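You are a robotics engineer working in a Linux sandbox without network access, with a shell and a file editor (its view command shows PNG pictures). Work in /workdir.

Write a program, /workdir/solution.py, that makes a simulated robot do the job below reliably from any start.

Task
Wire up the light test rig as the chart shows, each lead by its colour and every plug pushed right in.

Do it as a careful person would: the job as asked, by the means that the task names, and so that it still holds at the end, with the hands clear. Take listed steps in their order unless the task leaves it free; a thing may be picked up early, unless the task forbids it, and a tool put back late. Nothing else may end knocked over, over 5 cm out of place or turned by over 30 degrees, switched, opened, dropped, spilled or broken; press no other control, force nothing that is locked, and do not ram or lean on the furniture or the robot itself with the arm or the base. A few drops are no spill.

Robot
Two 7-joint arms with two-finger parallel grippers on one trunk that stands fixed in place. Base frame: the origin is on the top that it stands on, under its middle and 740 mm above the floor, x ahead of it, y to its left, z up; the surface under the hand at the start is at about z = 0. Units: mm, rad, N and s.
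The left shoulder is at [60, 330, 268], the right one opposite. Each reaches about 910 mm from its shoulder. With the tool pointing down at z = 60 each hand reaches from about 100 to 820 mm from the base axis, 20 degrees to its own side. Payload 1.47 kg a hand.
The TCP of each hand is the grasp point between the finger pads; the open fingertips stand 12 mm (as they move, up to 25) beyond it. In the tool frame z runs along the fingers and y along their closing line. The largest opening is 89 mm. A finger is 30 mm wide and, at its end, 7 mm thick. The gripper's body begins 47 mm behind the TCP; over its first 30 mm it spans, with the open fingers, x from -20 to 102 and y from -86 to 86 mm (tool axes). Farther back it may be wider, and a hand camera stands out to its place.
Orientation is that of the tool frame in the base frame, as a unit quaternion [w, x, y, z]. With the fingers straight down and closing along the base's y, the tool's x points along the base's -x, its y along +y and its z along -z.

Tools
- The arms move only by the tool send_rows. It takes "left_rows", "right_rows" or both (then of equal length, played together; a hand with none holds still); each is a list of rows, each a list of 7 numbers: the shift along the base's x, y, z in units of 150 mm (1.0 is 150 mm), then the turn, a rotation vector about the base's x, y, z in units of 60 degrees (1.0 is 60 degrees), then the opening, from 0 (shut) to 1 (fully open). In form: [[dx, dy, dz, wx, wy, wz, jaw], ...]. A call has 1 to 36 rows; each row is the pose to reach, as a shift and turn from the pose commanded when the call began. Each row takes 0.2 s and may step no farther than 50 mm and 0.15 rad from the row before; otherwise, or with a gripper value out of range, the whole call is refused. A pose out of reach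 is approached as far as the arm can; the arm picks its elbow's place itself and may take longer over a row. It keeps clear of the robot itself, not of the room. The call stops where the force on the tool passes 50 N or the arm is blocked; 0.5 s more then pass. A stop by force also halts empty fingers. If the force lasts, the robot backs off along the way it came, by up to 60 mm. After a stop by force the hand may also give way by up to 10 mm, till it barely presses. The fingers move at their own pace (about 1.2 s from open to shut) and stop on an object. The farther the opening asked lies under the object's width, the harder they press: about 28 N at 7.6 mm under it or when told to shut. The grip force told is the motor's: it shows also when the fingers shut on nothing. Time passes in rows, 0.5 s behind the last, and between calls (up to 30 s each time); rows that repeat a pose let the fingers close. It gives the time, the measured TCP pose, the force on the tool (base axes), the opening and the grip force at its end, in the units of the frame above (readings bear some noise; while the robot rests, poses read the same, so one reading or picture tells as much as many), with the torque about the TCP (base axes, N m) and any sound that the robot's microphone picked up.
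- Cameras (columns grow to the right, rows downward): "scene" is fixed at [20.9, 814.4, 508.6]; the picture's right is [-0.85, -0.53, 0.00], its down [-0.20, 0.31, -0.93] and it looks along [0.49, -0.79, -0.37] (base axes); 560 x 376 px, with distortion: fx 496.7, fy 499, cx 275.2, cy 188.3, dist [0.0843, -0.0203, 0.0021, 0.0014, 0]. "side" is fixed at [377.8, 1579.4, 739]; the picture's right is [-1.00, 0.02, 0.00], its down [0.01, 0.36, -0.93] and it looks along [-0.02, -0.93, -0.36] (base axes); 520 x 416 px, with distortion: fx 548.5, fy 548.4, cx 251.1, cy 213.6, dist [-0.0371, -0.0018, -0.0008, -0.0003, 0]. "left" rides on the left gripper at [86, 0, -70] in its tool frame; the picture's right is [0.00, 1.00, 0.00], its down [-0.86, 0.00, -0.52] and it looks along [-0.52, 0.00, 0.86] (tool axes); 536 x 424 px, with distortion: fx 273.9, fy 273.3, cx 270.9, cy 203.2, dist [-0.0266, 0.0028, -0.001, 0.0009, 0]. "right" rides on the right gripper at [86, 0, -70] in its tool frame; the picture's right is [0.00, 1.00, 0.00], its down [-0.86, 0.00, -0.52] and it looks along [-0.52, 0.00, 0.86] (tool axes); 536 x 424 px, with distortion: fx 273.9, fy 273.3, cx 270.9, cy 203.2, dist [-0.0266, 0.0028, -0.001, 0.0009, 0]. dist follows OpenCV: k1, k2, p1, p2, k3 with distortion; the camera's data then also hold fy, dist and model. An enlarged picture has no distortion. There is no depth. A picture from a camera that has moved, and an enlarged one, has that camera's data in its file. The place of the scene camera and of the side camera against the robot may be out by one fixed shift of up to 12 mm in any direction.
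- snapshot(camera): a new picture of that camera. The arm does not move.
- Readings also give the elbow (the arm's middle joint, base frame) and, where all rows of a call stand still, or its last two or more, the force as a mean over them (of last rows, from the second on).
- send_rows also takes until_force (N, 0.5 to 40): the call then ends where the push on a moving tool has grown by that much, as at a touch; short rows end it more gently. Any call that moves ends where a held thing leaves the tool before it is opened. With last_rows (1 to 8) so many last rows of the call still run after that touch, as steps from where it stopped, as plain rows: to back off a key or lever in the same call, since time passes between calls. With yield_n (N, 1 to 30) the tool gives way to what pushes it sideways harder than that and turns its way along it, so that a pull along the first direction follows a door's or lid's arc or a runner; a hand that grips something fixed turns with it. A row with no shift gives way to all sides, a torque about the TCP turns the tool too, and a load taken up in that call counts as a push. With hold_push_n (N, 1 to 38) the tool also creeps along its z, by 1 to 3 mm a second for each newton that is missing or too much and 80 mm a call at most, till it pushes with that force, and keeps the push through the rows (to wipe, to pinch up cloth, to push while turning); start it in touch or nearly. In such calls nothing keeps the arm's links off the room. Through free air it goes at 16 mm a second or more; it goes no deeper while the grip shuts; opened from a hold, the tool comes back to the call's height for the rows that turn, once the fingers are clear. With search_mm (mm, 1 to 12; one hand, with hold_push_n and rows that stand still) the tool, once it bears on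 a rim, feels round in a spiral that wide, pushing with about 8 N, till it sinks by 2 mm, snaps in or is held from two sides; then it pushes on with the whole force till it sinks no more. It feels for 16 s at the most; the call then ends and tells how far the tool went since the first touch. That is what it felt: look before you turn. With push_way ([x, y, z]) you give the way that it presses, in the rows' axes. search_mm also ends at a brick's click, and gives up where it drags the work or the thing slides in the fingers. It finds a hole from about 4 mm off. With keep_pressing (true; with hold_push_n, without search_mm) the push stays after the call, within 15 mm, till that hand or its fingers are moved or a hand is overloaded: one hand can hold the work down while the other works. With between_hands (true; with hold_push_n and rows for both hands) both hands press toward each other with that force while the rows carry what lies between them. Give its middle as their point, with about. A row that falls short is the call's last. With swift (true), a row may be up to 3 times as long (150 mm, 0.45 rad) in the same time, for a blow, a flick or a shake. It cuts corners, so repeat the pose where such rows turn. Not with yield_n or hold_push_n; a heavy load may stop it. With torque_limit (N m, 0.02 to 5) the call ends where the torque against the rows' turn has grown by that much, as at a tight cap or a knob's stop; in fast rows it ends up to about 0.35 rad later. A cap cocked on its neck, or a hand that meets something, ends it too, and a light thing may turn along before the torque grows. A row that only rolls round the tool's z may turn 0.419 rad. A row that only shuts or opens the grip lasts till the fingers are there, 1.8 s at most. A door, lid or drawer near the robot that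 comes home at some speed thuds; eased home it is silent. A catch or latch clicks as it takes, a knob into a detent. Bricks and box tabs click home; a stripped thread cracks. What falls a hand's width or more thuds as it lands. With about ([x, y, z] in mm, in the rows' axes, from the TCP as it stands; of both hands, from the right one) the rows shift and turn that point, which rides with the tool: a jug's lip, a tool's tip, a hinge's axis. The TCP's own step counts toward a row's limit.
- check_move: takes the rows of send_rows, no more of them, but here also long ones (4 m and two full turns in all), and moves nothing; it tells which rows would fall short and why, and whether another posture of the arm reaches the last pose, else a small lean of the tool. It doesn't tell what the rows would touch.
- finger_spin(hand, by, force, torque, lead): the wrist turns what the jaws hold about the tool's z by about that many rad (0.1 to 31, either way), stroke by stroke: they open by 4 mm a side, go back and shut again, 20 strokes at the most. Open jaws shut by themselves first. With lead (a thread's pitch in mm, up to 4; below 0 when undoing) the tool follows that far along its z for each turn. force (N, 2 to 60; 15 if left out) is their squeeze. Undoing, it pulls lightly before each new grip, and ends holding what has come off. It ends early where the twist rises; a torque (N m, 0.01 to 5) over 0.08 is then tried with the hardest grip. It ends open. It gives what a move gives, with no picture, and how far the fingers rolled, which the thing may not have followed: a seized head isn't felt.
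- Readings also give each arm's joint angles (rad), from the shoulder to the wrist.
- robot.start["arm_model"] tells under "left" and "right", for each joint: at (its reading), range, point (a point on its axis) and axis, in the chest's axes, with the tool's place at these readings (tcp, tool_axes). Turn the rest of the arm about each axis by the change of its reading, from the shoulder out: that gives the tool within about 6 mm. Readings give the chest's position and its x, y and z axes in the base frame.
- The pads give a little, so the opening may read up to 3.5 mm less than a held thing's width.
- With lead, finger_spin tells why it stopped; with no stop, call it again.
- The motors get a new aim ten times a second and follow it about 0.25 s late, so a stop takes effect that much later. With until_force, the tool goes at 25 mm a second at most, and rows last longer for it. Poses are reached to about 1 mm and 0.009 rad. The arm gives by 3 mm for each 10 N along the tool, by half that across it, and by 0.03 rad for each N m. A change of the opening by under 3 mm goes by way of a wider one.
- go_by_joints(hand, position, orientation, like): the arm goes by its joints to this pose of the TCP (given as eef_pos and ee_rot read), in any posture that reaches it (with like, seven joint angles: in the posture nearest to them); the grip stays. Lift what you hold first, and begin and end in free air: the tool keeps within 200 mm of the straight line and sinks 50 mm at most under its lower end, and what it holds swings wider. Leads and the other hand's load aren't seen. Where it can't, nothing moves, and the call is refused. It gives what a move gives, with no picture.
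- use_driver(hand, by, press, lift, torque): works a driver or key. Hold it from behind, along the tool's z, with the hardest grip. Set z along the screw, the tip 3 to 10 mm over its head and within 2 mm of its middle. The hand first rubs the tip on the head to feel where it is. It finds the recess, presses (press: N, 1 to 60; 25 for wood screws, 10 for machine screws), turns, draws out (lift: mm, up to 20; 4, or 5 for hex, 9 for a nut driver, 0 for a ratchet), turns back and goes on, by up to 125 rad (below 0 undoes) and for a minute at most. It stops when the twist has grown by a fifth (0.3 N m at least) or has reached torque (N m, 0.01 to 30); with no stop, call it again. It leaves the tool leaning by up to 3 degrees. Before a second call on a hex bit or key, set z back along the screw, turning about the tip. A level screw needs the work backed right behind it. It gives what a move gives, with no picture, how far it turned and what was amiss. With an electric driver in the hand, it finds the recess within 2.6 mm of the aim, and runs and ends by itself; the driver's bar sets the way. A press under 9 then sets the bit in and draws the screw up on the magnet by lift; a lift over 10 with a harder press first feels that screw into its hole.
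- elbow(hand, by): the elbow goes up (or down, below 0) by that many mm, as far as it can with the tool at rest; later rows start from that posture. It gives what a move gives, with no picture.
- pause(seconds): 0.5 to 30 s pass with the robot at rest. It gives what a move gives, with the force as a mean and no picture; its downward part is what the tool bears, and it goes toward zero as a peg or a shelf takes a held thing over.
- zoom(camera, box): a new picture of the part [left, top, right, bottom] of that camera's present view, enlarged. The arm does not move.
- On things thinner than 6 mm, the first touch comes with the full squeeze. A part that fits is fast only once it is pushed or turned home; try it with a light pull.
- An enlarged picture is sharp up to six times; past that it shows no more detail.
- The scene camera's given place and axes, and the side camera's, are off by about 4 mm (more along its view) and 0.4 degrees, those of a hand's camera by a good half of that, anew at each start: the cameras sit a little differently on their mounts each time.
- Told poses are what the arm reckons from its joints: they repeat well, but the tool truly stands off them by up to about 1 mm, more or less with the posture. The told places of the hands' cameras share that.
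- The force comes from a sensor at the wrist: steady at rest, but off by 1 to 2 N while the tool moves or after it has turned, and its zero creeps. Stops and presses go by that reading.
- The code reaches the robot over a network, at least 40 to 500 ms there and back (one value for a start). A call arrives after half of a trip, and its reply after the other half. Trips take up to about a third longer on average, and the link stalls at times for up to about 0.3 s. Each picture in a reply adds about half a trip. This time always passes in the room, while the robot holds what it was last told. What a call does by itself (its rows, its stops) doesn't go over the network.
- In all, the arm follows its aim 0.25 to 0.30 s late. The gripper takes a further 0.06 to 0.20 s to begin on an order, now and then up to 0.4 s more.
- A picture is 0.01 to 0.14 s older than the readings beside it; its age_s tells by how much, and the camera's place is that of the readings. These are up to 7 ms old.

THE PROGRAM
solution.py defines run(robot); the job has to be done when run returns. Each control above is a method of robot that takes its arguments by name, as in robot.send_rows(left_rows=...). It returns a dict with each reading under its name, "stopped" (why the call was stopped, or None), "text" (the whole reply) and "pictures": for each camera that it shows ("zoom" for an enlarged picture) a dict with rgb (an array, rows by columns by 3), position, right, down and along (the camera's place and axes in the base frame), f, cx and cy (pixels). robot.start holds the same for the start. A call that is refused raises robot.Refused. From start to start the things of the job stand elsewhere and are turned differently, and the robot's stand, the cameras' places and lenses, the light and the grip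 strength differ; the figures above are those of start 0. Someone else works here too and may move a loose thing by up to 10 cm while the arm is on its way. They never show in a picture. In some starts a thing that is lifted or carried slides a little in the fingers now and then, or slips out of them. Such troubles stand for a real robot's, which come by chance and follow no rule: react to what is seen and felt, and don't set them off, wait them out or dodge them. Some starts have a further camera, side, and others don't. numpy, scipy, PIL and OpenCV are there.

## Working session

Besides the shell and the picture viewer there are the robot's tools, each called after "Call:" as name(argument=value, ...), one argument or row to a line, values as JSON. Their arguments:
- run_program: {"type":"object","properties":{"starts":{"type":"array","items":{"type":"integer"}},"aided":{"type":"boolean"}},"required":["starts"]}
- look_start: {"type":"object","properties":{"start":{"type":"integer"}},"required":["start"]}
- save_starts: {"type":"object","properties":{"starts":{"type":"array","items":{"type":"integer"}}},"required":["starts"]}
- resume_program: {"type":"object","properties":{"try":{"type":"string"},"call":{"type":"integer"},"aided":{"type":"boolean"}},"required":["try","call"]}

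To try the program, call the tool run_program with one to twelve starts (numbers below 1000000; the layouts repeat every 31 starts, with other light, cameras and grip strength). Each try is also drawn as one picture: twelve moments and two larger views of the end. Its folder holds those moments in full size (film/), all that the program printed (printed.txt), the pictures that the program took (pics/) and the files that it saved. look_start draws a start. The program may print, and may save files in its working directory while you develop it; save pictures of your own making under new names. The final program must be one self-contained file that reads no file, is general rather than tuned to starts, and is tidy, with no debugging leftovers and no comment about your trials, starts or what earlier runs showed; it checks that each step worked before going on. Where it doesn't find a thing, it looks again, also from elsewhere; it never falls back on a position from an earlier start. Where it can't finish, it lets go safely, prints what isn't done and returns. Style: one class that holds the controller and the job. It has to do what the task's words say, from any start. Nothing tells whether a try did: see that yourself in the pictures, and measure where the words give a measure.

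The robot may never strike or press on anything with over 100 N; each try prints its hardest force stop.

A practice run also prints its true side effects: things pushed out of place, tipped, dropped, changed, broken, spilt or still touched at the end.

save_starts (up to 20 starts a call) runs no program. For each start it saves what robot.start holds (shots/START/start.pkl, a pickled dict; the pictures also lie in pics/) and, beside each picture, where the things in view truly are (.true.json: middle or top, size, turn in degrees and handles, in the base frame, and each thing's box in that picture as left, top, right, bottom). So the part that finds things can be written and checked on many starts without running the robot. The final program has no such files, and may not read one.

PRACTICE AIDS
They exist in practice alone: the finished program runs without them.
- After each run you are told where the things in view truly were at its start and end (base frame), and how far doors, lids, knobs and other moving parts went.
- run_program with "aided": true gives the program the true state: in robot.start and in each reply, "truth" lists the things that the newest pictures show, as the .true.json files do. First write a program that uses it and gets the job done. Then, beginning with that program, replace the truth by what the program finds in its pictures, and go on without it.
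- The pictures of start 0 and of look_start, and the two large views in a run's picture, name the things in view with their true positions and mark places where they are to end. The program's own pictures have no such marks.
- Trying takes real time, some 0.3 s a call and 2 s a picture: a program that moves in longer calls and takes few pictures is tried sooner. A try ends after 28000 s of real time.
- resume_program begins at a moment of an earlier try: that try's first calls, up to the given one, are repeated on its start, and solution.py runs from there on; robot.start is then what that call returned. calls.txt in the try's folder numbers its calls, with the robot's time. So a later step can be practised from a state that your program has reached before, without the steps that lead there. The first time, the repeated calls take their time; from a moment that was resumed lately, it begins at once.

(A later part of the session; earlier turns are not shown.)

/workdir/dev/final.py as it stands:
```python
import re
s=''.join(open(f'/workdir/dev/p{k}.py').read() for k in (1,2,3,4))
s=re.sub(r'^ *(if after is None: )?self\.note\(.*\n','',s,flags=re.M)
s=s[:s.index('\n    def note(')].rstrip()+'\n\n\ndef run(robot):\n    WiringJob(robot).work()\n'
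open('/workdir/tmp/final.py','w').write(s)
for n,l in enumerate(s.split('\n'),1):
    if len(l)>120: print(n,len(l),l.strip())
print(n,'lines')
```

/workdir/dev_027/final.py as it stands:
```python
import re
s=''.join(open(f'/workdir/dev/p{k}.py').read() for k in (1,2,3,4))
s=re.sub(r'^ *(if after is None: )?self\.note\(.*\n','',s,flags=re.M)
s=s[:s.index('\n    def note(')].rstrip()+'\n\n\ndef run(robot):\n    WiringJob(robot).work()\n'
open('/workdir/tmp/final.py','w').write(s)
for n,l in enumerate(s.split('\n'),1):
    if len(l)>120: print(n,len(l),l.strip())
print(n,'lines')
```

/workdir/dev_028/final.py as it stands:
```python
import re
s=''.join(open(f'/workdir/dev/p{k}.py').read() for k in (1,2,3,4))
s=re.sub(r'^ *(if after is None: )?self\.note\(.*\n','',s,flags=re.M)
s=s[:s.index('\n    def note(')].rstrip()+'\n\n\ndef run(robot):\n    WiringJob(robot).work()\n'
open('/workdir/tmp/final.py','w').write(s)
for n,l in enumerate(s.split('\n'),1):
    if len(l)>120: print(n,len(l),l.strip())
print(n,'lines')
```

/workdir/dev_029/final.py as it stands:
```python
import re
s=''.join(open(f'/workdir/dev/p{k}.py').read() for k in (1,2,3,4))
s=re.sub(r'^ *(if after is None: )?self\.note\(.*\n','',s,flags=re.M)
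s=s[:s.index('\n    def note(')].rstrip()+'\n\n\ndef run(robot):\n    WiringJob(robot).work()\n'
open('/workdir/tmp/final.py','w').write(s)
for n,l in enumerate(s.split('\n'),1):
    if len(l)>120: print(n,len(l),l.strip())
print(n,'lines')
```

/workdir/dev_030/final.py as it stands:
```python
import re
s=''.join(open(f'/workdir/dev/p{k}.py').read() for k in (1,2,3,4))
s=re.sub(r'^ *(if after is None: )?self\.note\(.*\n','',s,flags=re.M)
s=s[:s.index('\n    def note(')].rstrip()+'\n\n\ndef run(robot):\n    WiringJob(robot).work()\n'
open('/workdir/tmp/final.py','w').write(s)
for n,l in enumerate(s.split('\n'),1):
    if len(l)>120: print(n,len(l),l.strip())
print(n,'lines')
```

Call:
run_program(
  starts=[258,193,249,251,252,254,256,257,262,286,311,320],
  aided=true,
)

```text
start 258: the program ran to its end; ended at 629 s after 304 calls; force stops 0; side effects: none; picture: runs/031_start258/film.png
truly, at the start (base frame, mm): red lead middle [247.0, -267.0, 3.0]; red plug middle [259.0, -160.0, 7.0], turned -18.0 degrees; red plug middle [297.0, -172.0, 7.0], turned -17.0 degrees; yellow lead middle [344.0, 78.0, 3.0]; yellow plug middle [374.0, -24.0, 7.0], turned 27.0 degrees; yellow plug middle [410.0, -6.0, 7.0], turned 24.0 degrees; blue lead middle [307.0, -155.0, 3.0]; blue plug middle [275.0, -56.0, 7.0], turned 148.0 degrees; blue plug middle [309.0, -77.0, 7.0], turned -31.0 degrees; black lead middle [286.0, 195.0, 2.0]; black plug middle [231.0, 35.0, 7.0], turned -12.0 degrees; black plug middle [270.0, 27.0, 7.0], turned -12.0 degrees; cartridge fuse middle [373.0, 454.0, 19.0], turned -90.0 degrees; cartridge fuse middle [328.0, 454.0, 19.0], turned -90.0 degrees; red link plug middle [275.0, 458.0, 26.0], turned -90.0 degrees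; red link plug middle [225.0, 458.0, 26.0], turned -90.0 degrees
truly, at the end (base frame, mm): red lead middle [343.0, 237.0, 24.0]; red plug middle [441.0, 310.0, 42.0], turned -101.0 degrees; red plug middle [440.0, 160.0, 43.0], turned 96.0 degrees; yellow lead middle [349.0, 15.0, 26.0]; yellow plug middle [441.0, 100.0, 42.0], turned -87.0 degrees; yellow plug middle [441.0, -60.0, 42.0], turned 90.0 degrees; blue lead middle [351.0, -262.0, 22.0]; blue plug middle [443.0, -180.0, 42.0], turned 90.0 degrees; blue plug middle [443.0, -290.0, 42.0], turned -73.0 degrees; black lead middle [316.0, -155.0, 18.0]; black plug middle [443.0, -350.0, 42.0], turned -165.0 degrees; black plug middle [443.0, 40.0, 42.0], turned 86.0 degrees

start 193: the program ran to its end; ended at 814 s after 355 calls; force stops 0; side effects: none; picture: runs/031_start193/film.png
truly, at the start (base frame, mm): red lead middle [181.0, -155.0, 3.0]; red plug middle [175.0, -48.0, 7.0], turned -8.0 degrees; red plug middle [215.0, -54.0, 7.0], turned -8.0 degrees; yellow lead middle [418.0, 285.0, 3.0]; yellow plug middle [382.0, 190.0, 7.0], turned -20.0 degrees; yellow plug middle [420.0, 176.0, 7.0], turned -10.0 degrees; blue lead middle [417.0, -199.0, 3.0]; blue plug middle [378.0, -100.0, 7.0], turned -163.0 degrees; blue plug middle [416.0, -88.0, 7.0], turned 17.0 degrees; black lead middle [310.0, 146.0, 2.0]; black plug middle [315.0, -22.0, 7.0], turned 8.0 degrees; black plug middle [354.0, -17.0, 7.0], turned 8.0 degrees; cartridge fuse middle [374.0, 454.0, 19.0], turned -90.0 degrees; cartridge fuse middle [329.0, 454.0, 19.0], turned -90.0 degrees; red link plug middle [275.0, 458.0, 26.0], turned -90.0 degrees
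truly, at the end (base frame, mm): red lead middle [344.0, 236.0, 22.0]; red plug middle [441.0, 310.0, 42.0], turned -90.0 degrees; red plug middle [441.0, 160.0, 43.0], turned 107.0 degrees; yellow lead middle [345.0, 15.0, 22.0]; yellow plug middle [441.0, -60.0, 42.0], turned 97.0 degrees; yellow plug middle [441.0, 100.0, 42.0], turned 90.0 degrees; blue lead middle [350.0, -238.0, 21.0]; blue plug middle [443.0, -290.0, 42.0], turned -84.0 degrees; blue plug middle [443.0, -180.0, 42.0], turned -86.0 degrees; black lead middle [317.0, -150.0, 17.0]; black plug middle [443.0, -350.0, 42.0], turned 90.0 degrees; black plug middle [443.0, 40.0, 42.0], turned 89.0 degrees
Setback: something is in the fingers' way beside the red lead.

start 249: the program ran to its end; ended at 705 s after 347 calls; force stops 0; side effects: none; picture: runs/031_start249/film.png
truly, at the start (base frame, mm): red lead middle [191.0, -207.0, 3.0]; red plug middle [210.0, -102.0, 7.0], turned -22.0 degrees; red plug middle [248.0, -116.0, 7.0], turned -21.0 degrees; yellow lead middle [413.0, 216.0, 3.0]; yellow plug middle [359.0, 126.0, 7.0], turned -25.0 degrees; yellow plug middle [395.0, 109.0, 7.0], turned -24.0 degrees; blue lead middle [301.0, -199.0, 3.0]; blue plug middle [345.0, -99.0, 7.0], turned 147.0 degrees; blue plug middle [378.0, -122.0, 7.0], turned -35.0 degrees; black lead middle [275.0, 208.0, 2.0]; black plug middle [306.0, 42.0, 7.0], turned 17.0 degrees; black plug middle [344.0, 54.0, 7.0], turned 17.0 degrees; red link plug middle [275.0, 458.0, 26.0], turned -90.0 degrees; cartridge fuse middle [328.0, 454.0, 19.0], turned -90.0 degrees; cartridge fuse middle [373.0, 454.0, 19.0], turned -90.0 degrees; red link plug middle [225.0, 458.0, 26.0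], turned -90.0 degrees
truly, at the end (base frame, mm): red lead middle [343.0, 236.0, 23.0]; red plug middle [441.0, 310.0, 42.0], turned 89.0 degrees; red plug middle [441.0, 160.0, 42.0], turned 95.0 degrees; yellow lead middle [359.0, 22.0, 23.0]; yellow plug middle [441.0, 100.0, 42.0], turned 74.0 degrees; yellow plug middle [441.0, -60.0, 42.0], turned 78.0 degrees; blue lead middle [341.0, -237.0, 22.0]; blue plug middle [443.0, -180.0, 42.0], turned -92.0 degrees; blue plug middle [443.0, -290.0, 42.0], turned 91.0 degrees; black lead middle [356.0, -142.0, 22.0]; black plug middle [443.0, 40.0, 42.0], turned -89.0 degrees; black plug middle [443.0, -350.0, 42.0], turned 93.0 degrees
Setback: something is in the fingers' way beside the black plug.
Setback: something is in the fingers' way beside the black plug.

start 251: the program ran to its end; ended at 559 s after 278 calls; force stops 0; side effects: none; picture: runs/031_start251/film.png
truly, at the start (base frame, mm): red lead middle [262.0, -234.0, 3.0]; red plug middle [208.0, -141.0, 7.0], turned 18.0 degrees; red plug middle [246.0, -128.0, 7.0], turned 19.0 degrees; yellow lead middle [383.0, 87.0, 3.0]; yellow plug middle [376.0, -20.0, 7.0], turned 7.0 degrees; yellow plug middle [415.0, -15.0, 7.0], turned -163.0 degrees; blue lead middle [385.0, -259.0, 3.0]; blue plug middle [312.0, -178.0, 7.0], turned -147.0 degrees; blue plug middle [347.0, -157.0, 7.0], turned 31.0 degrees; black lead middle [224.0, 249.0, 2.0]; black plug middle [261.0, 96.0, 7.0], turned 15.0 degrees; black plug middle [300.0, 106.0, 7.0], turned 15.0 degrees; cartridge fuse middle [373.0, 404.0, 19.0], turned -90.0 degrees; red link plug middle [275.0, 408.0, 26.0], turned -90.0 degrees; cartridge fuse middle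 [328.0, 404.0, 19.0], turned -90.0 degrees
truly, at the end (base frame, mm): red lead middle [343.0, 186.0, 23.0]; red plug middle [441.0, 260.0, 42.0], turned -88.0 degrees; red plug middle [441.0, 110.0, 42.0], turned 98.0 degrees; yellow lead middle [346.0, -30.0, 21.0]; yellow plug middle [441.0, -110.0, 42.0], turned -65.0 degrees; yellow plug middle [441.0, 50.0, 42.0], turned 67.0 degrees; blue lead middle [371.0, -297.0, 34.0]; blue plug middle [443.0, -230.0, 42.0], turned 82.0 degrees; blue plug middle [443.0, -340.0, 42.0], turned 97.0 degrees; black lead middle [322.0, -214.0, 17.0]; black plug middle [443.0, -400.0, 42.0], turned 89.0 degrees; black plug middle [443.0, -10.0, 42.0], turned -80.0 degrees

start 252: the program ran to its end; ended at 671 s after 311 calls; force stops 0; side effects: none; picture: runs/031_start252/film.png
truly, at the start (base frame, mm): red lead middle [354.0, -122.0, 3.0]; red plug middle [336.0, -36.0, 7.0], turned -149.0 degrees; red plug middle [370.0, -16.0, 7.0], turned 31.0 degrees; yellow lead middle [377.0, 187.0, 3.0]; yellow plug middle [312.0, 102.0, 7.0], turned -27.0 degrees; yellow plug middle [347.0, 84.0, 7.0], turned 163.0 degrees; blue lead middle [417.0, -208.0, 3.0]; blue plug middle [378.0, -113.0, 7.0], turned -156.0 degrees; blue plug middle [414.0, -96.0, 7.0], turned 24.0 degrees; black lead middle [207.0, 115.0, 2.0]; black plug middle [246.0, -49.0, 7.0], turned 20.0 degrees; black plug middle [283.0, -36.0, 7.0], turned 20.0 degrees; red link plug middle [275.0, 458.0, 26.0], turned -90.0 degrees; cartridge fuse middle [328.0, 454.0, 19.0], turned -90.0 degrees; cartridge fuse middle [373.0, 454.0, 19.0], turned -90.0 degrees
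truly, at the end (base frame, mm): red lead middle [349.0, 251.0, 23.0]; red plug middle [441.0, 310.0, 42.0], turned 93.0 degrees; red plug middle [441.0, 160.0, 42.0], turned 95.0 degrees; yellow lead middle [345.0, 24.0, 22.0]; yellow plug middle [441.0, -60.0, 42.0], turned -88.0 degrees; yellow plug middle [441.0, 100.0, 42.0], turned -5.0 degrees; blue lead middle [352.0, -242.0, 21.0]; blue plug middle [443.0, -290.0, 42.0], turned 83.0 degrees; blue plug middle [443.0, -180.0, 42.0], turned -92.0 degrees; black lead middle [315.0, -155.0, 17.0]; black plug middle [443.0, -350.0, 42.0], turned -96.0 degrees; black plug middle [443.0, 40.0, 42.0], turned 91.0 degrees

start 254: the program ran to its end; ended at 830 s after 375 calls; force stops 0; side effects: none; picture: runs/031_start254/film.png
truly, at the start (base frame, mm): red lead middle [268.0, -383.0, 3.0]; red plug middle [248.0, -277.0, 7.0], turned -1.0 degrees; red plug middle [288.0, -278.0, 7.0], turned 0.0 degrees; yellow lead middle [339.0, 40.0, 3.0]; yellow plug middle [349.0, -67.0, 7.0], turned 16.0 degrees; yellow plug middle [387.0, -56.0, 7.0], turned -154.0 degrees; blue lead middle [387.0, -317.0, 3.0]; blue plug middle [355.0, -213.0, 7.0], turned -172.0 degrees; blue plug middle [395.0, -208.0, 7.0], turned 6.0 degrees; black lead middle [257.0, 59.0, 2.0]; black plug middle [227.0, -106.0, 7.0], turned -4.0 degrees; black plug middle [266.0, -109.0, 7.0], turned -4.0 degrees; cartridge fuse middle [374.0, 354.0, 19.0], turned -90.0 degrees; cartridge fuse middle [329.0, 354.0, 19.0], turned -90.0 degrees; red link plug middle [275.0, 358.0, 26.0], turned -90.0 degrees
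truly, at the end (base frame, mm): red lead middle [344.0, 136.0, 22.0]; red plug middle [441.0, 210.0, 42.0], turned -97.0 degrees; red plug middle [441.0, 60.0, 42.0], turned 92.0 degrees; yellow lead middle [346.0, -79.0, 21.0]; yellow plug middle [441.0, -160.0, 42.0], turned 73.0 degrees; yellow plug middle [441.0, 0.0, 43.0], turned 80.0 degrees; blue lead middle [348.0, -335.0, 21.0]; blue plug middle [443.0, -390.0, 42.0], turned -94.0 degrees; blue plug middle [443.0, -280.0, 42.0], turned 95.0 degrees; black lead middle [315.0, -255.0, 17.0]; black plug middle [443.0, -450.0, 42.0], turned -90.0 degrees; black plug middle [443.0, -60.0, 42.0], turned 89.0 degrees
Setback: something is in the fingers' way beside the red plug.
Setback: something is in the fingers' way beside the red plug.
Setback: something is in the fingers' way beside the red plug.

start 256: the program ran to its end; ended at 804 s after 311 calls; force stops 0; side effects: none; picture: runs/031_start256/film.png
truly, at the start (base frame, mm): red lead middle [118.0, -173.0, 3.0]; red plug middle [85.0, -71.0, 7.0], turned 6.0 degrees; red plug middle [125.0, -66.0, 7.0], turned 7.0 degrees; yellow lead middle [349.0, 230.0, 3.0]; yellow plug middle [305.0, 133.0, 7.0], turned -14.0 degrees; yellow plug middle [344.0, 123.0, 7.0], turned 176.0 degrees; blue lead middle [289.0, -258.0, 3.0]; blue plug middle [268.0, -151.0, 7.0], turned -178.0 degrees; blue plug middle [308.0, -151.0, 7.0], turned 0.0 degrees; black lead middle [220.0, 158.0, 2.0]; black plug middle [187.0, 11.0, 7.0], turned -33.0 degrees; black plug middle [221.0, -10.0, 7.0], turned -33.0 degrees
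truly, at the end (base frame, mm): red lead middle [293.0, 186.0, 23.0]; red plug middle [391.0, 260.0, 42.0], turned -86.0 degrees; red plug middle [391.0, 110.0, 43.0], turned 97.0 degrees; yellow lead middle [295.0, -31.0, 21.0]; yellow plug middle [391.0, -110.0, 42.0], turned -9.0 degrees; yellow plug middle [391.0, 50.0, 42.0], turned 90.0 degrees; blue lead middle [290.0, -285.0, 22.0]; blue plug middle [393.0, -230.0, 42.0], turned -89.0 degrees; blue plug middle [393.0, -340.0, 42.0], turned 87.0 degrees; black lead middle [263.0, -211.0, 17.0]; black plug middle [393.0, -400.0, 42.0], turned 82.0 degrees; black plug middle [393.0, -10.0, 42.0], turned 91.0 degrees
Setback: the black plug is not where it was seen.
Setback: the black plug is not where it was seen.

start 257: the program ran to its end; ended at 794 s after 362 calls; force stops 0; side effects: none; picture: runs/031_start257/film.png
truly, at the start (base frame, mm): red lead middle [222.0, -44.0, 3.0]; red plug middle [154.0, 39.0, 7.0], turned -151.0 degrees; red plug middle [189.0, 58.0, 7.0], turned 29.0 degrees; yellow lead middle [416.0, 122.0, 3.0]; yellow plug middle [380.0, 22.0, 7.0], turned -9.0 degrees; yellow plug middle [419.0, 16.0, 7.0], turned -179.0 degrees; blue lead middle [316.0, -143.0, 3.0]; blue plug middle [271.0, -44.0, 7.0], turned -165.0 degrees; blue plug middle [309.0, -34.0, 7.0], turned 13.0 degrees; black lead middle [338.0, 216.0, 2.0]; black plug middle [283.0, 57.0, 7.0], turned -12.0 degrees; black plug middle [322.0, 49.0, 7.0], turned -13.0 degrees
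truly, at the end (base frame, mm): red lead middle [343.0, 286.0, 23.0]; red plug middle [441.0, 360.0, 42.0], turned -78.0 degrees; red plug middle [441.0, 210.0, 42.0], turned 94.0 degrees; yellow lead middle [358.0, 71.0, 23.0]; yellow plug middle [441.0, 150.0, 42.0], turned 85.0 degrees; yellow plug middle [441.0, -10.0, 42.0], turned 91.0 degrees; blue lead middle [341.0, -187.0, 21.0]; blue plug middle [443.0, -130.0, 42.0], turned -89.0 degrees; blue plug middle [443.0, -240.0, 42.0], turned -85.0 degrees; black lead middle [353.0, -106.0, 22.0]; black plug middle [443.0, -300.0, 42.0], turned 127.0 degrees; black plug middle [443.0, 90.0, 42.0], turned -89.0 degrees
Setback: something is in the fingers' way beside the black plug.
Setback: something is in the fingers' way beside the black plug.

start 262: the program ran to its end; ended at 997 s after 400 calls; force stops 0; side effects: none; picture: runs/031_start262/film.png
truly, at the start (base frame, mm): red lead middle [126.0, -55.0, 3.0]; red plug middle [168.0, 44.0, 7.0], turned -35.0 degrees; red plug middle [201.0, 21.0, 7.0], turned -34.0 degrees; yellow lead middle [367.0, 236.0, 3.0]; yellow plug middle [360.0, 131.0, 7.0], turned 6.0 degrees; yellow plug middle [400.0, 133.0, 7.0], turned -179.0 degrees; blue lead middle [422.0, -135.0, 3.0]; blue plug middle [397.0, -37.0, 7.0], turned -159.0 degrees; blue plug middle [434.0, -23.0, 7.0], turned 21.0 degrees; black lead middle [340.0, 331.0, 3.0]; black plug middle [247.0, 188.0, 7.0], turned -27.0 degrees; black plug middle [283.0, 176.0, 7.0], turned 162.0 degrees; cartridge fuse middle [373.0, 554.0, 19.0], turned -90.0 degrees; cartridge fuse middle [328.0, 554.0, 19.0], turned -90.0 degrees; red link plug middle [275.0, 558.0, 26.0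], turned -90.0 degrees; cartridge fuse middle [373.0, 626.0, 19.0], turned -90.0 degrees
truly, at the end (base frame, mm): red lead middle [343.0, 336.0, 23.0]; red plug middle [441.0, 410.0, 42.0], turned -92.0 degrees; red plug middle [440.0, 260.0, 43.0], turned 96.0 degrees; yellow lead middle [360.0, 122.0, 22.0]; yellow plug middle [441.0, 200.0, 42.0], turned -90.0 degrees; yellow plug middle [441.0, 40.0, 42.0], turned 92.0 degrees; blue lead middle [352.0, -138.0, 21.0]; blue plug middle [443.0, -190.0, 42.0], turned 90.0 degrees; blue plug middle [443.0, -80.0, 42.0], turned -140.0 degrees; black lead middle [316.0, -55.0, 16.0]; black plug middle [443.0, -250.0, 42.0], turned -92.0 degrees; black plug middle [443.0, 140.0, 42.0], turned 90.0 degrees
Setback: the fingers did not close on the black lead alone.
Setback: something is in the fingers' way beside the black plug.
Setback: something is in the fingers' way beside the black plug.
Setback: something is in the fingers' way beside the black plug.
Setback: something is in the fingers' way beside the black plug.

start 286: the program ran to its end; ended at 819 s after 359 calls; force stops 0; side effects: none; picture: runs/031_start286/film.png
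truly, at the start (base frame, mm): red lead middle [181.0, -155.0, 3.0]; red plug middle [175.0, -48.0, 7.0], turned -8.0 degrees; red plug middle [215.0, -54.0, 7.0], turned -8.0 degrees; yellow lead middle [418.0, 285.0, 3.0]; yellow plug middle [382.0, 190.0, 7.0], turned -20.0 degrees; yellow plug middle [420.0, 176.0, 7.0], turned -10.0 degrees; blue lead middle [417.0, -199.0, 3.0]; blue plug middle [378.0, -100.0, 7.0], turned -163.0 degrees; blue plug middle [416.0, -88.0, 7.0], turned 17.0 degrees; black lead middle [310.0, 146.0, 2.0]; black plug middle [315.0, -22.0, 7.0], turned 8.0 degrees; black plug middle [354.0, -17.0, 7.0], turned 8.0 degrees; cartridge fuse middle [374.0, 454.0, 19.0], turned -90.0 degrees; cartridge fuse middle [329.0, 454.0, 19.0], turned -90.0 degrees; red link plug middle [275.0, 458.0, 26.0], turned -90.0 degrees; red link plug middle [225.0, 458.0, 26.0], turned -90.0 degrees
truly, at the end (base frame, mm): red lead middle [344.0, 236.0, 21.0]; red plug middle [441.0, 310.0, 42.0], turned -88.0 degrees; red plug middle [441.0, 160.0, 42.0], turned 90.0 degrees; yellow lead middle [362.0, 20.0, 23.0]; yellow plug middle [441.0, 100.0, 42.0], turned -96.0 degrees; yellow plug middle [441.0, -60.0, 42.0], turned 88.0 degrees; blue lead middle [350.0, -238.0, 21.0]; blue plug middle [443.0, -290.0, 42.0], turned 57.0 degrees; blue plug middle [443.0, -180.0, 42.0], turned -90.0 degrees; black lead middle [316.0, -156.0, 17.0]; black plug middle [443.0, -350.0, 42.0], turned 94.0 degrees; black plug middle [443.0, 40.0, 42.0], turned 93.0 degrees

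start 311: the program ran to its end; ended at 754 s after 349 calls; force stops 0; side effects: none; picture: runs/031_start311/film.png
truly, at the start (base frame, mm): red lead middle [191.0, -207.0, 3.0]; red plug middle [210.0, -102.0, 7.0], turned -22.0 degrees; red plug middle [248.0, -116.0, 7.0], turned -21.0 degrees; yellow lead middle [413.0, 216.0, 3.0]; yellow plug middle [359.0, 126.0, 7.0], turned -25.0 degrees; yellow plug middle [395.0, 109.0, 7.0], turned -24.0 degrees; blue lead middle [301.0, -199.0, 3.0]; blue plug middle [345.0, -99.0, 7.0], turned 147.0 degrees; blue plug middle [378.0, -122.0, 7.0], turned -35.0 degrees; black lead middle [275.0, 208.0, 2.0]; black plug middle [306.0, 42.0, 7.0], turned 17.0 degrees; black plug middle [344.0, 54.0, 7.0], turned 17.0 degrees
truly, at the end (base frame, mm): red lead middle [343.0, 237.0, 24.0]; red plug middle [441.0, 310.0, 42.0], turned 89.0 degrees; red plug middle [440.0, 160.0, 43.0], turned 102.0 degrees; yellow lead middle [358.0, 21.0, 25.0]; yellow plug middle [441.0, 100.0, 43.0], turned 82.0 degrees; yellow plug middle [441.0, -60.0, 42.0], turned 86.0 degrees; blue lead middle [340.0, -235.0, 22.0]; blue plug middle [443.0, -180.0, 42.0], turned -91.0 degrees; blue plug middle [443.0, -290.0, 42.0], turned -21.0 degrees; black lead middle [314.0, -150.0, 19.0]; black plug middle [443.0, -350.0, 42.0], turned -118.0 degrees; black plug middle [443.0, 40.0, 42.0], turned 86.0 degrees

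start 320: the program ran to its end; ended at 601 s after 305 calls; force stops 0; side effects: none; picture: runs/031_start320/film.png
truly, at the start (base frame, mm): red lead middle [247.0, -267.0, 3.0]; red plug middle [259.0, -160.0, 7.0], turned -18.0 degrees; red plug middle [297.0, -172.0, 7.0], turned -17.0 degrees; yellow lead middle [344.0, 78.0, 3.0]; yellow plug middle [374.0, -25.0, 7.0], turned 27.0 degrees; yellow plug middle [410.0, -7.0, 7.0], turned 24.0 degrees; blue lead middle [307.0, -155.0, 3.0]; blue plug middle [275.0, -56.0, 7.0], turned 148.0 degrees; blue plug middle [309.0, -77.0, 7.0], turned -31.0 degrees; black lead middle [286.0, 194.0, 2.0]; black plug middle [231.0, 35.0, 7.0], turned -12.0 degrees; black plug middle [270.0, 27.0, 7.0], turned -13.0 degrees
truly, at the end (base frame, mm): red lead middle [343.0, 236.0, 23.0]; red plug middle [441.0, 310.0, 42.0], turned -84.0 degrees; red plug middle [441.0, 160.0, 42.0], turned 92.0 degrees; yellow lead middle [350.0, 15.0, 26.0]; yellow plug middle [441.0, 100.0, 42.0], turned -91.0 degrees; yellow plug middle [441.0, -60.0, 42.0], turned 90.0 degrees; blue lead middle [351.0, -263.0, 22.0]; blue plug middle [443.0, -180.0, 42.0], turned 86.0 degrees; blue plug middle [443.0, -290.0, 42.0], turned 64.0 degrees; black lead middle [315.0, -155.0, 18.0]; black plug middle [443.0, -350.0, 42.0], turned -94.0 degrees; black plug middle [443.0, 40.0, 42.0], turned 90.0 degrees
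```

```bash
cd /workdir && mkdir -p dev_031 && cp dev/p?.py dev_031/ && python3 dev/sum.py 031 | cut -c1-220 | head -250
```

```text
== 031_start193
#33 plan left blue [375 -99 6] [377 -106 7 105 6 0] 9 23 z7.5 #39 hoist [414.5 -87.5 6.9] [291.1 -120.4 0.00] 106.60 H75/-0.9 S64 PT13.4(0.03 0.8)
#59 plan left blue [284 -164 6] [287 -170 7 120 6 0] 8 23 z7.5 H69/-0.5 S68 PT12.9(-0.07 1.3)
#81 clear left black [314 -18 6] [312 -11 7 -80 6 0] (7 0) 0 z7.5
#96 clear left black [353 -12 6] [352 -5 7 -85 6 0] (7 0) 0 z7.5
#111 plan right yellow [383 191 6] [385 198 7 -110 6 0] 6 28 z7.5 #117 hoist [420.5 178.0 6.9] [185.3 179.3 0.00] -110.23 H76/-0.3 S64 PT9.3(-0.8 0.4)
#139 plan left yellow [203 167 6] [205 160 7 110 6 0] 4 23 z7.5 H72/-1.8 S84 PT8.7(0.6 1.3)
#161 plan left red [173 -42 6] [172 -49 7 85 6 0] 1 23 z7.5 H74/-0.8 S73 PT10.1(-0.04 0.3)
#182 clear left red [260 41 6] [273 117 4 -98 0 0] (77 -1) 0 #187 SETBACK something is in the fingers' way beside the red lead
#191 plan left red [455 310 42] [434 310 41 0 6 0] 1 0 <pop#197> #197 hoist [260.0 43.0 6.9] [185.7 29.3 0.00] -60 H73/-1.4 S71 PT9.1(0.4 0.4)
#217 plan right red [213 98 6] [216 104 7 -115 6 0] 3 24 z7.5 H67/0.4 S82 PT9.5(-0.11 0.9)
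#240 plan right black [273 -71 6] [273 -63 7 -90 6 0] 10 23 z7.5 H68/-1.1 S56 PT14.5(-0.16 -0.18)
#261 plan right black [323 -87 6] [323 -80 7 -95 6 0] 5 20 z7.5 H62/-0.4 S66 PT13.9(-0.08 0.7) 1T0.4 3T-0. 4T-0. 5T0.4 6T0.0 8T-0. 9T0.3 10T-0. 
 t=814.2 (1604
== 031_start249
#33 clear left black [303 43 6] [301 49 7 -70 6 0] (7 0) 0 z7.5
#50 clear left black [341 53 6] [339 60 7 -75 6 0] (7 0) 0 z7.5
#65 plan right yellow [357 125 6] [360 131 7 -115 6 0] 4 23 z7.5 #71 hoist [393.5 109.0 6.9] [258.5 -0.13 0.00] -115.10 H68/-0.4 S87 PT12.2(-0.07 1.4)
#93 plan right yellow [261 38 6] [266 43 7 -140 6 0] 6 26 z7.5 H72/-0.5 S78 PT11.9(-0.5 1.2)
#116 plan left red [209 -98 6] [206 -104 7 70 6 0] 1 20 z7.5 H69/-0.4 S76 PT11.5(-0.18 0.5)
#137 plan right red [270 38 6] [269 45 7 -85 6 0] 3 19 z7.5 H69/-0.8 S87 PT11.5(-0.18 1.2)
#160 plan left blue [375 -120 6] [371 -126 7 55 6 0] 9 15 z7.5 H72/-0.3 S64 PT14.8(-0.3 0.8)
#185 plan left blue [342 -98 6] [339 -104 7 60 6 0] 8 16 z7.5 H69/0.3 S71 PT14.7(-0.2 1.0)
#208 plan right black [273 97 6] [272 104 7 -80 6 0] 10 23 z7.5 #213 SETBACK something is in the fingers' way beside the black plug
#217 plan right black [273 97 6] [272 104 7 -80 6 0] 10 23 z7.5 #222 SETBACK something is in the fingers' way beside the black plug
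#226 plan right black [302 122 6] [302 129 7 -95 6 0] 10 24 z7.5 H64/-0.3 S66 PT17.0(0.11 1.2)
#250 plan left black [242 79 6] [249 78 7 175 6 0] 5 30 z7.5 H64/-0.3 S63 PT15.0(-0.2 0.9) 1T-0. 3T-0. 4T0.0 5T0.2 6T-0. 8T0.2 9T0.2 10T-0. 
 t=705.4 (1370
== 031_start251
#33 plan left red [207 -144 6] [209 -151 7 110 6 0] 1 22 z7.5 H69/-0.3 S66 PT9.7(0.03 0.4)
#55 plan right red [263 -8 6] [264 -1 7 -100 6 0] 3 21 z7.5 H68/0.18 S76 PT7.6(0.4 1.0)
#80 plan right yellow [374 -21 6] [373 -14 7 -85 6 0] 6 19 z7.5 #86 hoist [414.5 -17.0 6.9] [277.0 -15.6 0.00] -83.51 H74/-0.3 S70 PT7.7(0.20 0.7)
#105 plan left yellow [299 43 6] [297 36 7 75 6 0] 4 18 z7.5 H70/-0.9 S78 PT9.2(-0.6 1.4)
#126 plan right blue [347 -164 6] [350 -170 7 120 6 0] 9 27 z7.5 H74/0.5 S51 PT10.8(-0.2 0.9)
#149 plan left blue [305 -213 6] [308 -219 7 120 6 0] 8 23 z7.5 H68/-0.7 S65 PT13.3(0.08 1.5)
#172 plan right black [266 100 6] [264 106 7 -75 6 0] 10 27 z7.5 H67/0.05 S48 PT10.8(0.8 0.4)
#194 plan left black [308 100 6] [304 93 7 60 6 0] 5 16 z7.5 H64/-0.8 S60 PT13.4(0.5 1.3) 1T-0. 3T-0. 4T-0. 5T0.3 6T-0. 8T0.0 9T-0. 10T0.5 
 t=558.8 (1043
== 031_start252
#31 plan left red [336 -35 6] [340 -41 7 120 6 0] 1 27 z7.5 H71/-0.3 S73 PT8.3(0.4 0.7)
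#54 plan right red [365 35 6] [360 40 7 -45 6 0] 3 14 z7.5 H68/-0.4 S79 PT8.6(0.09 0.9)
#74 plan left blue [378 -113 6] [381 -119 7 115 6 0] 9 27 z7.5 #80 hoist [416.0 -98.0 6.9] [276.6 -150.2 0.00] 114.36 H71/-0.2 S58 PT11.9(0.5 0.6)
#100 plan left blue [278 -180 6] [283 -185 7 140 6 0] 8 26 z7.5 H72/0.3 S67 PT11.4(0.15 0.8)
#124 clear left black [282 -32 6] [280 -25 7 -70 6 0] (7 0) 0 z7.5
#139 plan right yellow [353 83 6] [356 89 7 -115 6 0] 4 23 z7.5 H70/-0.3 S79 PT7.7(0.15 0.5)
#161 clear left yellow [294 88 6] [314 129 4 62 0 0] (46 -177) 0
#177 plan right yellow [338 58 6] [338 65 7 -90 6 0] 6 20 z7.5 H74/0.3 S59 PT7.0(-0.5 0.6)
#198 plan right black [245 -48 6] [241 -42 7 -60 6 0] 10 20 z7.5 H66/0.5 S55 PT11.5(0.15 0.7)
#219 plan left black [312 -96 6] [305 -95 7 -10 6 0] 5 12 z7.5 H60/-0.07 S61 PT12.3(0.2 0.19) 1T-0. 3T0.2 4T-0. 5T-0. 6T-0. 8T-0. 9T-0. 10T0.8 
 t=670.7 (1269
== 031_start254
#33 plan left red [249 -279 6] [249 -286 7 90 6 0] 1 21 z7.5 H70/-0.4 S73 PT9.9(-0.02 0.7)
#55 clear left red [321 -69 6] [322 -85 7 -85 6 0] (-16 0) 0 z7.5 #60 SETBACK something is in the fingers' way beside the red plug
#64 clear left red [321 -69 6] [322 -75 7 -85 6 0] (-6 0) 0 z7.5 #69 SETBACK something is in the fingers' way beside the red plug
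#73 plan right red [321 -69 6] [320 -62 7 -85 6 0] 3 19 z7.5 #78 SETBACK something is in the fingers' way beside the red plug
#82 plan left red [454 210 42] [433 210 41 -0 6 0] 1 0 <pop#88> #88 hoist [323.0 -69.5 6.9] [168.8 -179.4 0.00] 0.01 H70/1.0 S71 PT10.1(0.06 1.2)
#108 plan right red [218 -53 6] [221 -46 10 -115 2 0] 3 23 z10.7 H71/0.2 S75 PT6.4(0.4 1.2)
#131 clear left black [266 -110 6] [266 -102 7 -90 6 0] (7 0) 0 z7.5
#148 plan right yellow [353 -66 6] [350 -59 7 -70 6 0] 6 17 z7.5 #154 hoist [386.0 -56.0 6.9] [199.5 165.6 0.00] -71.16 H77/0.4 S77 PT6.9(-0.2 1.0)
#176 clear left yellow [222 106 6] [243 64 4 -64 0 0] (46 181) 0
#192 plan left yellow [257 73 6] [257 65 7 90 6 0] 4 20 z7.5 H69/-0.5 S84 PT10.9(0.01 1.2)
#215 plan right blue [356 -216 6] [356 -223 7 95 6 0] 9 20 z7.5 #221 hoist [395.0 -213.5 6.9] [198.6 -239.4 0.00] 96.66 H72/-0.3 S69 PT13.7(0.3 0.6)
#241 plan left blue [207 -288 6] [212 -293 7 140 6 0] 8 26 z7.5 H68/-0.3 S70 PT16.0(-0.6 1.3)
#264 plan right black [221 -110 6] [220 -103 7 -85 6 0] 10 20 z7.5 H68/-1.3 S69 PT14.5(0.5 2.3)
#287 plan left black [293 -158 6] [286 -160 7 20 6 0] 5 12 z7.5 H61/0.3 S62 PT14.3(0.5 1.0) 1T0.0 3T0.0 4T-0. 5T-0. 6T-0. 8T0.3 9T0.0 10T0.3 
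 t=830.1 (1660
== 031_start256
#33 clear left black [219 -9 6] [223 -3 7 -125 6 0] (7 0) 0 z7.5
#49 plan right yellow [305 134 6] [306 141 7 -105 6 0] 6 22 z7.5 #55 hoist [344.0 124.0 6.9] [210.3 -75.0 0.00] -103.84 H78/-0.3 S71 PT10.0(-0.3 0.7)
#76 plan left yellow [210 -63 6] [209 -70 7 85 6 0] 4 20 z7.5 H67/0.14 S85 PT8.3(-0.4 1.1)
#97 plan left red [84 -68 6] [85 -75 7 95 6 0] 1 28 z7.5 H70/-0.6 S71 PT10.0(0.2 0.3)
#119 plan right red [155 28 6] [158 34 7 -115 6 0] 3 24 z7.5 H69/0.4 S83 PT8.1(-0.20 0.9)
#144 plan right blue [305 -150 6] [305 -157 7 90 6 0] 9 23 z7.5 H72/-0.2 S63 PT13.6(-0.4 0.16)
#166 plan left blue [264 -168 6] [262 -175 7 75 6 0] 8 18 z7.5 H68/-0.2 S71 PT14.3(0.6 1.3)
#188 plan right black [231 79 6] [236 84 7 -130 6 0] 10 26 #191 SETBACK the black plug is not where it was seen
#197 plan right black [231 79 6] [236 84 7 -130 6 0] 10 26 #200 SETBACK the black plug is not where it was seen
#204 plan right black [186 16 6] [190 22 7 -120 6 0] 10 31 z7.5 H65/-0.13 S61 PT13.0(-0.3 0.2)
#229 plan right black [261 64 6] [256 59 7 45 6 0] 5 14 z7.5 H62/-0.3 S64 PT13.9(-0.6 0.7) 1T0.5 3T0.5 4T0.2 5T-0. 6T0.5 8T0.3 9T0.0 10T0.5 
 t=803.4 (1377
== 031_start257
#33 plan left red [149 37 6] [152 30 7 120 6 0] 1 24 z7.5 H72/-0.16 S74 PT10.5(-0.6 0.3)
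#57 plan right red [203 169 6] [206 175 7 -115 6 0] 3 24 z7.5 H67/0.5 S86 PT9.5(-0.2 0.6)
#80 clear left black [279 55 6] [280 62 7 -100 6 0] (7 0) 0 z7.5
#95 clear left black [317 47 6] [319 54 7 -110 6 0] (7 0) 0 z7.5
#113 plan right yellow [374 20 6] [375 27 7 -100 6 0] 4 22 z7.5 #119 hoist [413.0 14.5 6.9] [303.3 74.9 0.00] -99.84 H67/0.3 S86 PT9.5(0.2 0.6)
#142 plan right yellow [317 101 6] [321 107 7 -125 6 0] 6 24 z7.5 H73/0.4 S78 PT8.7(-0.5 0.9)
#169 plan left blue [308 -33 6] [309 -40 7 105 6 0] 9 22 z7.5 H74/-0.3 S72 PT14.4(-0.5 1.0)
#193 plan left blue [264 -47 6] [263 -54 7 85 6 0] 8 19 z7.5 H69/0.19 S69 PT15.1(-0.4 1.0)
#216 plan right black [209 80 6] [214 85 10 -135 2 0] 10 29 z- #219 SETBACK something is in the fingers' way beside the black plug
#226 plan right black [209 80 6] [214 85 10 -135 2 0] 10 29 z- #229 SETBACK something is in the fingers' way beside the black plug
#238 plan right black [227 17 6] [227 24 7 -90 6 0] 10 20 z7.5 H64/-0.3 S67 PT15.3(-0.00 -0.4)
#265 plan left black [177 28 6] [179 21 7 110 6 0] 5 22 z7.5 H62/-0.4 S62 PT14.9(0.3 0.5) 1T-0. 3T-0. 4T-0. 5T0.1 6T-0. 8T0.3 9T0.5 10T-0. 
 t=794.1 (1484
== 031_start258
#31 plan left red [258 -161 6] [256 -167 7 75 6 0] 1 22 z7.5 H73/-1.0 S75 PT10.4(-0.03 0.5)
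#53 plan right red [306 19 6] [305 26 7 -80 6 0] 3 18 z7.5 H68/-0.01 S88 PT11.1(0.2 1.4)
#76 plan left blue [311 -80 6] [306 -85 7 55 6 0] 9 16 z7.5 H74/-0.07 S66 PT15.7(-0.2 1.3)
#101 plan left blue [281 -74 6] [277 -80 7 60 6 0] 8 16 z7.5 H71/-0.15 S73 PT15.3(0.8 1.2)
#126 clear left black [266 26 6] [267 33 7 -105 6 0] (7 0) 0 z7.5
#144 plan right yellow [375 -24 6] [372 -18 7 -60 6 0] 4 16 z7.5 #150 hoist [411.5 -8.0 6.9] [273.3 -149.9 0.00] -63.16 H71/-1.6 S87 PT12.5(0.03 0.6)
#169 plan right yellow [273 -96 6] [275 -89 7 -105 6 0] 6 22 z7.5 H79/-0.7 S79 PT11.8(-0.09 1.0)
#191 plan right black [225 34 6] [225 41 10 -90 2 0] 10 23 z10.7 H73/-0.11 S69 PT16.8(0.19 1.7)
#212 plan left black [281 -42 6] [274 -45 7 25 6 0] 5 12 z7.5 H59/-0.3 S68 PT14.8(-0.03 0.6) 1T0.0 3T-0. 4T-0. 5T0.2 6T0.1 8T-0. 9T0.7 10T-0. 
 t=628.8 (1169
== 031_start262
#33 plan left red [168 43 6] [164 37 7 55 6 0] 1 28 z7.5 H69/-0.3 S76 PT10.4(-0.7 0.5)
#55 clear right red [242 196 6] [253 240 4 -100 0 0] (46 -364) 0
#72 plan right red [321 152 6] [320 159 7 -85 6 0] 3 19 z7.5 H68/0.10 S87 PT10.1(-0.04 1.1)
#94 plan right yellow [359 133 6] [358 140 7 -85 6 0] 4 19 z7.5 #100 hoist [399.5 134.5 6.9] [274.2 74.6 0.00] -84.25 H71/-1.2 S86 PT10.6(0.3 0.03)
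#119 plan right yellow [276 122 6] [281 127 7 -135 6 0] 6 25 z7.5 H74/-0.4 S77 PT11.3(0.19 0.08)
#144 plan left blue [395 -41 6] [396 -47 9 110 1 -10] 9 44 z9.7 #152 hoist [432.5 -27.5 6.9] [274.4 -30.4 0.00] 110.68 H73/-0.20 S69 PT13.8(-0.3 1.3)
#172 plan left blue [255 -84 6] [261 -87 7 155 6 0] 8 28 z7.5 H73/-0.5 S69 PT14.0(-0.16 0.8)
#197 clear left black [255 193 6] [280 208 4 78 0 0] (46 -227) 0 #203 SETBACK the fingers did not close on the black lead alone
#210 plan right black [249 194 6] [251 201 7 -110 6 0] 10 25 z7.5 #215 SETBACK something is in the fingers' way beside the black plug
#222 plan right black [249 194 6] [251 201 7 -110 6 0] 10 25 z7.5 #227 SETBACK something is in the fingers' way beside the black plug
#234 plan right black [275 182 6] [276 189 7 -105 6 0] 10 25 z7.5 #239 SETBACK something is in the fingers' way beside the black plug
#246 plan right black [275 182 6] [276 189 7 -105 6 0] 10 25 z7.5 #251 SETBACK something is in the fingers' way beside the black plug
#260 clear right black [248 194 6] [266 236 4 -114 0 0] (46 -358) 0
#278 plan right black [240 118 6] [241 125 7 -95 6 0] 10 23 z7.5 H67/-0.17 S66 PT14.5(0.02 0.7)
#302 clear left black [317 169 6] [267 105 4 55 0 0] (81 -3) 0
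#317 plan left black [284 79 6] [279 73 7 50 6 0] 5 15 z7.5 H60/-0.5 S66 PT14.0(-0.07 0.8) 1T-0. 3T-0. 4T-0. 5T-0. 6T-0. 8T0.1 9T-0. 10T0.1 
 t=997.0 (1722
== 031_start286
#33 plan left blue [378 -107 6] [380 -113 7 105 6 0] 9 26 z7.5 #39 hoist [417.5 -95.0 6.9] [288.6 -119.9 0.00] 106.45 H74/-0.2 S64 PT15.1(-0.4 0.8)
#60 plan left blue [285 -170 6] [289 -176 7 120 6 0] 8 24 z7.5 H68/-0.5 S70 PT16.4(-0.2 0.7)
#84 clear left black [315 -26 6] [314 -19 7 -80 6 0] (7 0) 0 z7.5
#99 clear left black [356 -20 6] [354 -13 7 -80 6 0] (7 0) 0 z7.5
#116 plan right yellow [378 190 6] [380 196 7 -110 6 0] 4 26 z7.5 #122 hoist [416.0 176.5 6.9] [183.8 180.2 0.00] -110.13 H71/-0.6 S86 PT10.2(0.4 0.6)
#147 plan left yellow [183 172 6] [187 165 7 120 6 0] 6 28 z7.5 H72/-0.03 S75 PT10.6(0.4 0.7)
#173 plan left red [176 -53 6] [174 -60 7 80 6 0] 1 23 z7.5 H70/-0.6 S73 PT9.9(-0.3 0.6)
#199 plan left red [453 310 42] [432 310 41 -0 6 0] 1 0 <pop#205> #205 hoist [245.0 80.5 6.9] [183.7 45.2 0.00] -60 H70/0.4 S73 PT9.3(-0.14 0.7)
#230 plan right red [198 106 6] [201 112 7 -115 6 0] 3 24 z7.5 H67/-0.6 S86 PT10.6(0.3 0.3)
#253 plan right black [276 -80 6] [275 -73 7 -85 6 0] 10 23 z7.5 H69/-0.4 S65 PT15.2(0.7 0.2)
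#274 plan left black [345 -87 6] [338 -86 7 -5 6 0] 5 11 z7.5 H60/-0.09 S66 PT15.3(0.2 0.05) 1T0.2 3T0.2 4T-0. 5T0.4 6T0.1 8T0.8 9T-0. 10T0.3 
 t=819.2 (1602
== 031_start311
#31 clear left black [341 59 6] [339 66 7 -75 6 0] (7 0) 0 z7.5
#46 clear left black [303 46 6] [301 52 7 -75 6 0] (7 0) 0 z7.5
#61 plan right yellow [359 128 6] [362 134 7 -115 6 0] 4 23 z7.5 #67 hoist [395.0 112.0 6.9] [274.4 -14.9 0.00] -115.10 H69/-0.6 S85 PT10.9(-0.7 0.7)
#89 plan right yellow [275 -0 6] [280 4 7 -135 6 0] 6 25 z7.5 H72/-0.6 S77 PT11.0(-0.18 1.3)
#114 plan left red [210 -101 6] [208 -107 7 70 6 0] 1 20 z7.5 H71/0.10 S70 PT8.2(0.01 0.7)
#138 clear left red [291 22 6] [296 67 4 -96 0 0] (46 0) 0
#156 plan right red [275 77 6] [275 84 7 -90 6 0] 3 20 z7.5 H67/-0.6 S85 PT12.1(-0.2 1.8)
#181 plan left blue [377 -123 6] [372 -129 7 55 6 0] 9 15 z7.5 H73/0.20 S66 PT13.9(-0.8 1.1)
#206 plan left blue [344 -101 6] [340 -107 7 60 6 0] 8 16 z7.5 H72/-0.7 S71 PT15.4(-0.4 1.2)
#231 plan right black [233 76 6] [232 83 7 -85 6 0] 10 23 z7.5 H64/-1.0 S67 PT17.5(0.2 0.5)
#255 plan left black [335 113 6] [330 108 7 50 6 0] 5 15 z7.5 H64/-0.16 S66 PT14.0(-0.5 1.0) 1T0.5 3T-0. 4T0.4 5T0.0 6T-0. 8T0.3 9T0.0 10T0.4 
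 t=753.9 (1329
== 031_start320
#31 plan left red [254 -159 6] [252 -166 10 75 2 0] 1 23 z7.5 H72/-1.6 S73 PT10.9(0.03 0.7)
#54 plan right red [303 19 6] [302 26 7 -85 6 0] 3 19 z7.5 H68/0.19 S86 PT10.4(0.02 1.3)
#77 plan left blue [305 -77 6] [301 -83 7 60 6 0] 9 16 z7.5 H73/0.02 S66 PT15.0(-1.1 0.9)
#97 plan left blue [276 -68 6] [273 -74 7 60 6 0] 8 16 z7.5 H69/-0.3 S71 PT15.5(-1.0 0.5)
#119 clear left black [267 26 6] [268 33 7 -100 6 0] (7 0) 0 z7.5
#136 plan right yellow [371 -23 6] [367 -16 7 -60 6 0] 4 16 z7.5 #142 hoist [407.0 -5.0 6.9] [272.6 -150.0 0.00] -63.56 H70/-0.6 S86 PT12.5(-0.05 0.7)
#165 plan right yellow [269 -95 6] [270 -88 7 -105 6 0] 6 22 z7.5 H78/-0.4 S79 PT12.5(-0.4 0.8)
#190 plan right black [227 37 6] [226 44 7 -85 6 0] 10 23 z10.7 H64/0.10 S65 PT16.8(0.11 2.7)
#214 plan left black [273 -42 6] [267 -45 7 25 6 0] 5 13 z7.5 H58/-1.2 S65 PT14.0(-0.2 1.5) 1T-0. 3T-0. 4T0.2 5T-0. 6T-0. 8T-0. 9T-0. 10T0.3 
 t=601.0 (1183
```

```bash
cd /workdir && for d in runs/031_*; do echo $d $(grep -o "heard:[^]]*" $d/log.txt | sed 's/[0-9.]//g' | cut -c1-60 | sort | uniq -c | tr '\n' ';'); done; python3 dev/final.py; python3 dev/lint.py tmp/final.py; grep -n "note\|#" tmp/final.py | cut -c1-160
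```

```text
runs/031_start193 1 heard: pop'; 5 heard: snap', 'stopped in row (left hand): it sank and bear; 4 heard: snap', 'stopped in row (right hand): it sank and bea;
runs/031_start249 4 heard: snap', 'stopped in row (left hand): it sank and bear; 4 heard: snap', 'stopped in row (right hand): it sank and bea;
runs/031_start251 4 heard: snap', 'stopped in row (left hand): it sank and bear; 4 heard: snap', 'stopped in row (right hand): it sank and bea;
runs/031_start252 4 heard: snap', 'stopped in row (left hand): it sank and bear; 4 heard: snap', 'stopped in row (right hand): it sank and bea;
runs/031_start254 1 heard: pop'; 5 heard: snap', 'stopped in row (left hand): it sank and bear; 4 heard: snap', 'stopped in row (right hand): it sank and bea;
runs/031_start256 3 heard: snap', 'stopped in row (left hand): it sank and bear; 5 heard: snap', 'stopped in row (right hand): it sank and bea;
runs/031_start257 4 heard: snap', 'stopped in row (left hand): it sank and bear; 4 heard: snap', 'stopped in row (right hand): it sank and bea;
runs/031_start258 4 heard: snap', 'stopped in row (left hand): it sank and bear; 4 heard: snap', 'stopped in row (right hand): it sank and bea;
runs/031_start262 4 heard: snap', 'stopped in row (left hand): it sank and bear; 4 heard: snap', 'stopped in row (right hand): it sank and bea;
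runs/031_start286 1 heard: pop'; 6 heard: snap', 'stopped in row (left hand): it sank and bear; 3 heard: snap', 'stopped in row (right hand): it sank and bea;
runs/031_start311 4 heard: snap', 'stopped in row (left hand): it sank and bear; 4 heard: snap', 'stopped in row (right hand): it sank and bea;
runs/031_start320 4 heard: snap', 'stopped in row (left hand): it sank and bear; 4 heard: snap', 'stopped in row (right hand): it sank and bea;
1331 lines
26:# Joint angles of a raised arm: overlooking the bench, and ready to come down with the elbow on top or to either side.
32:# The gripper and how it holds a plug; the edges are those of an open fingertip, in the tool frame.
41:# The rig and its plugs; depths count from the instruments' fronts.
53:# Colours as (log red/green, log blue/green).
59:# Raised when a step does not work out; the job then looks again and carries on from what it sees.
80:    # ------------------------------------------------------------------ poses and kinematics
169:    # ------------------------------------------------------------------ keeping clear of the room
322:    # ------------------------------------------------------------------ moving
431:    # ------------------------------------------------------------------ pictures
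589:    # ------------------------------------------------------------------ finding the rig
668:    # ------------------------------------------------------------------ finding the leads
731:    # ------------------------------------------------------------------ close looks
788:    # ------------------------------------------------------------------ planning
954:    # ------------------------------------------------------------------ plugging in
1076:    # ------------------------------------------------------------------ laying a plug in the clear
1225:    # ------------------------------------------------------------------ the job
1228:        """Go along these sockets, note which hold a plug and press each plug home."""
```

```bash
cd /workdir && cp tmp/final.py solution.py && cp tmp/final.py dev_031/final.py && python3 -c "import solution; print(solution.run)" && tail -32 solution.py && grep -n "open(\|truth\|pickle" solution.py
```

```text
<function run at 0x7f46e8694cc0>
        elif self.popped or not self.free_sockets():
            self.popped = False
            self.press_all([socket for socket in self.wiring if socket.seated])
            self.let_go()
            return not self.free_sockets() and not self.popped
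        elif not self.handle_a_lead():
            self.idle += 1
            self.tried.clear()
            if self.idle == 3:
                self.press_all(self.wiring)
        return False

    def attempt(self, action):
        try:
            return action()
        except (Setback, self.robot.Refused) as setback:
            print(f"Setback: {setback}.")
            return False

    def work(self):
        for _ in range(MOST_STEPS):
            if self.attempt(self.step) or self.idle > 5:
                break
        self.attempt(self.let_go)
        if not self.wiring:
            print("Not done: no lead is plugged in, as the sockets and the chart could not be made out.")
        for socket in self.free_sockets():
            print(f"Not done: the {socket.colour} plug is not in socket {socket.number} from the left.")


def run(robot):
    WiringJob(robot).work()
```

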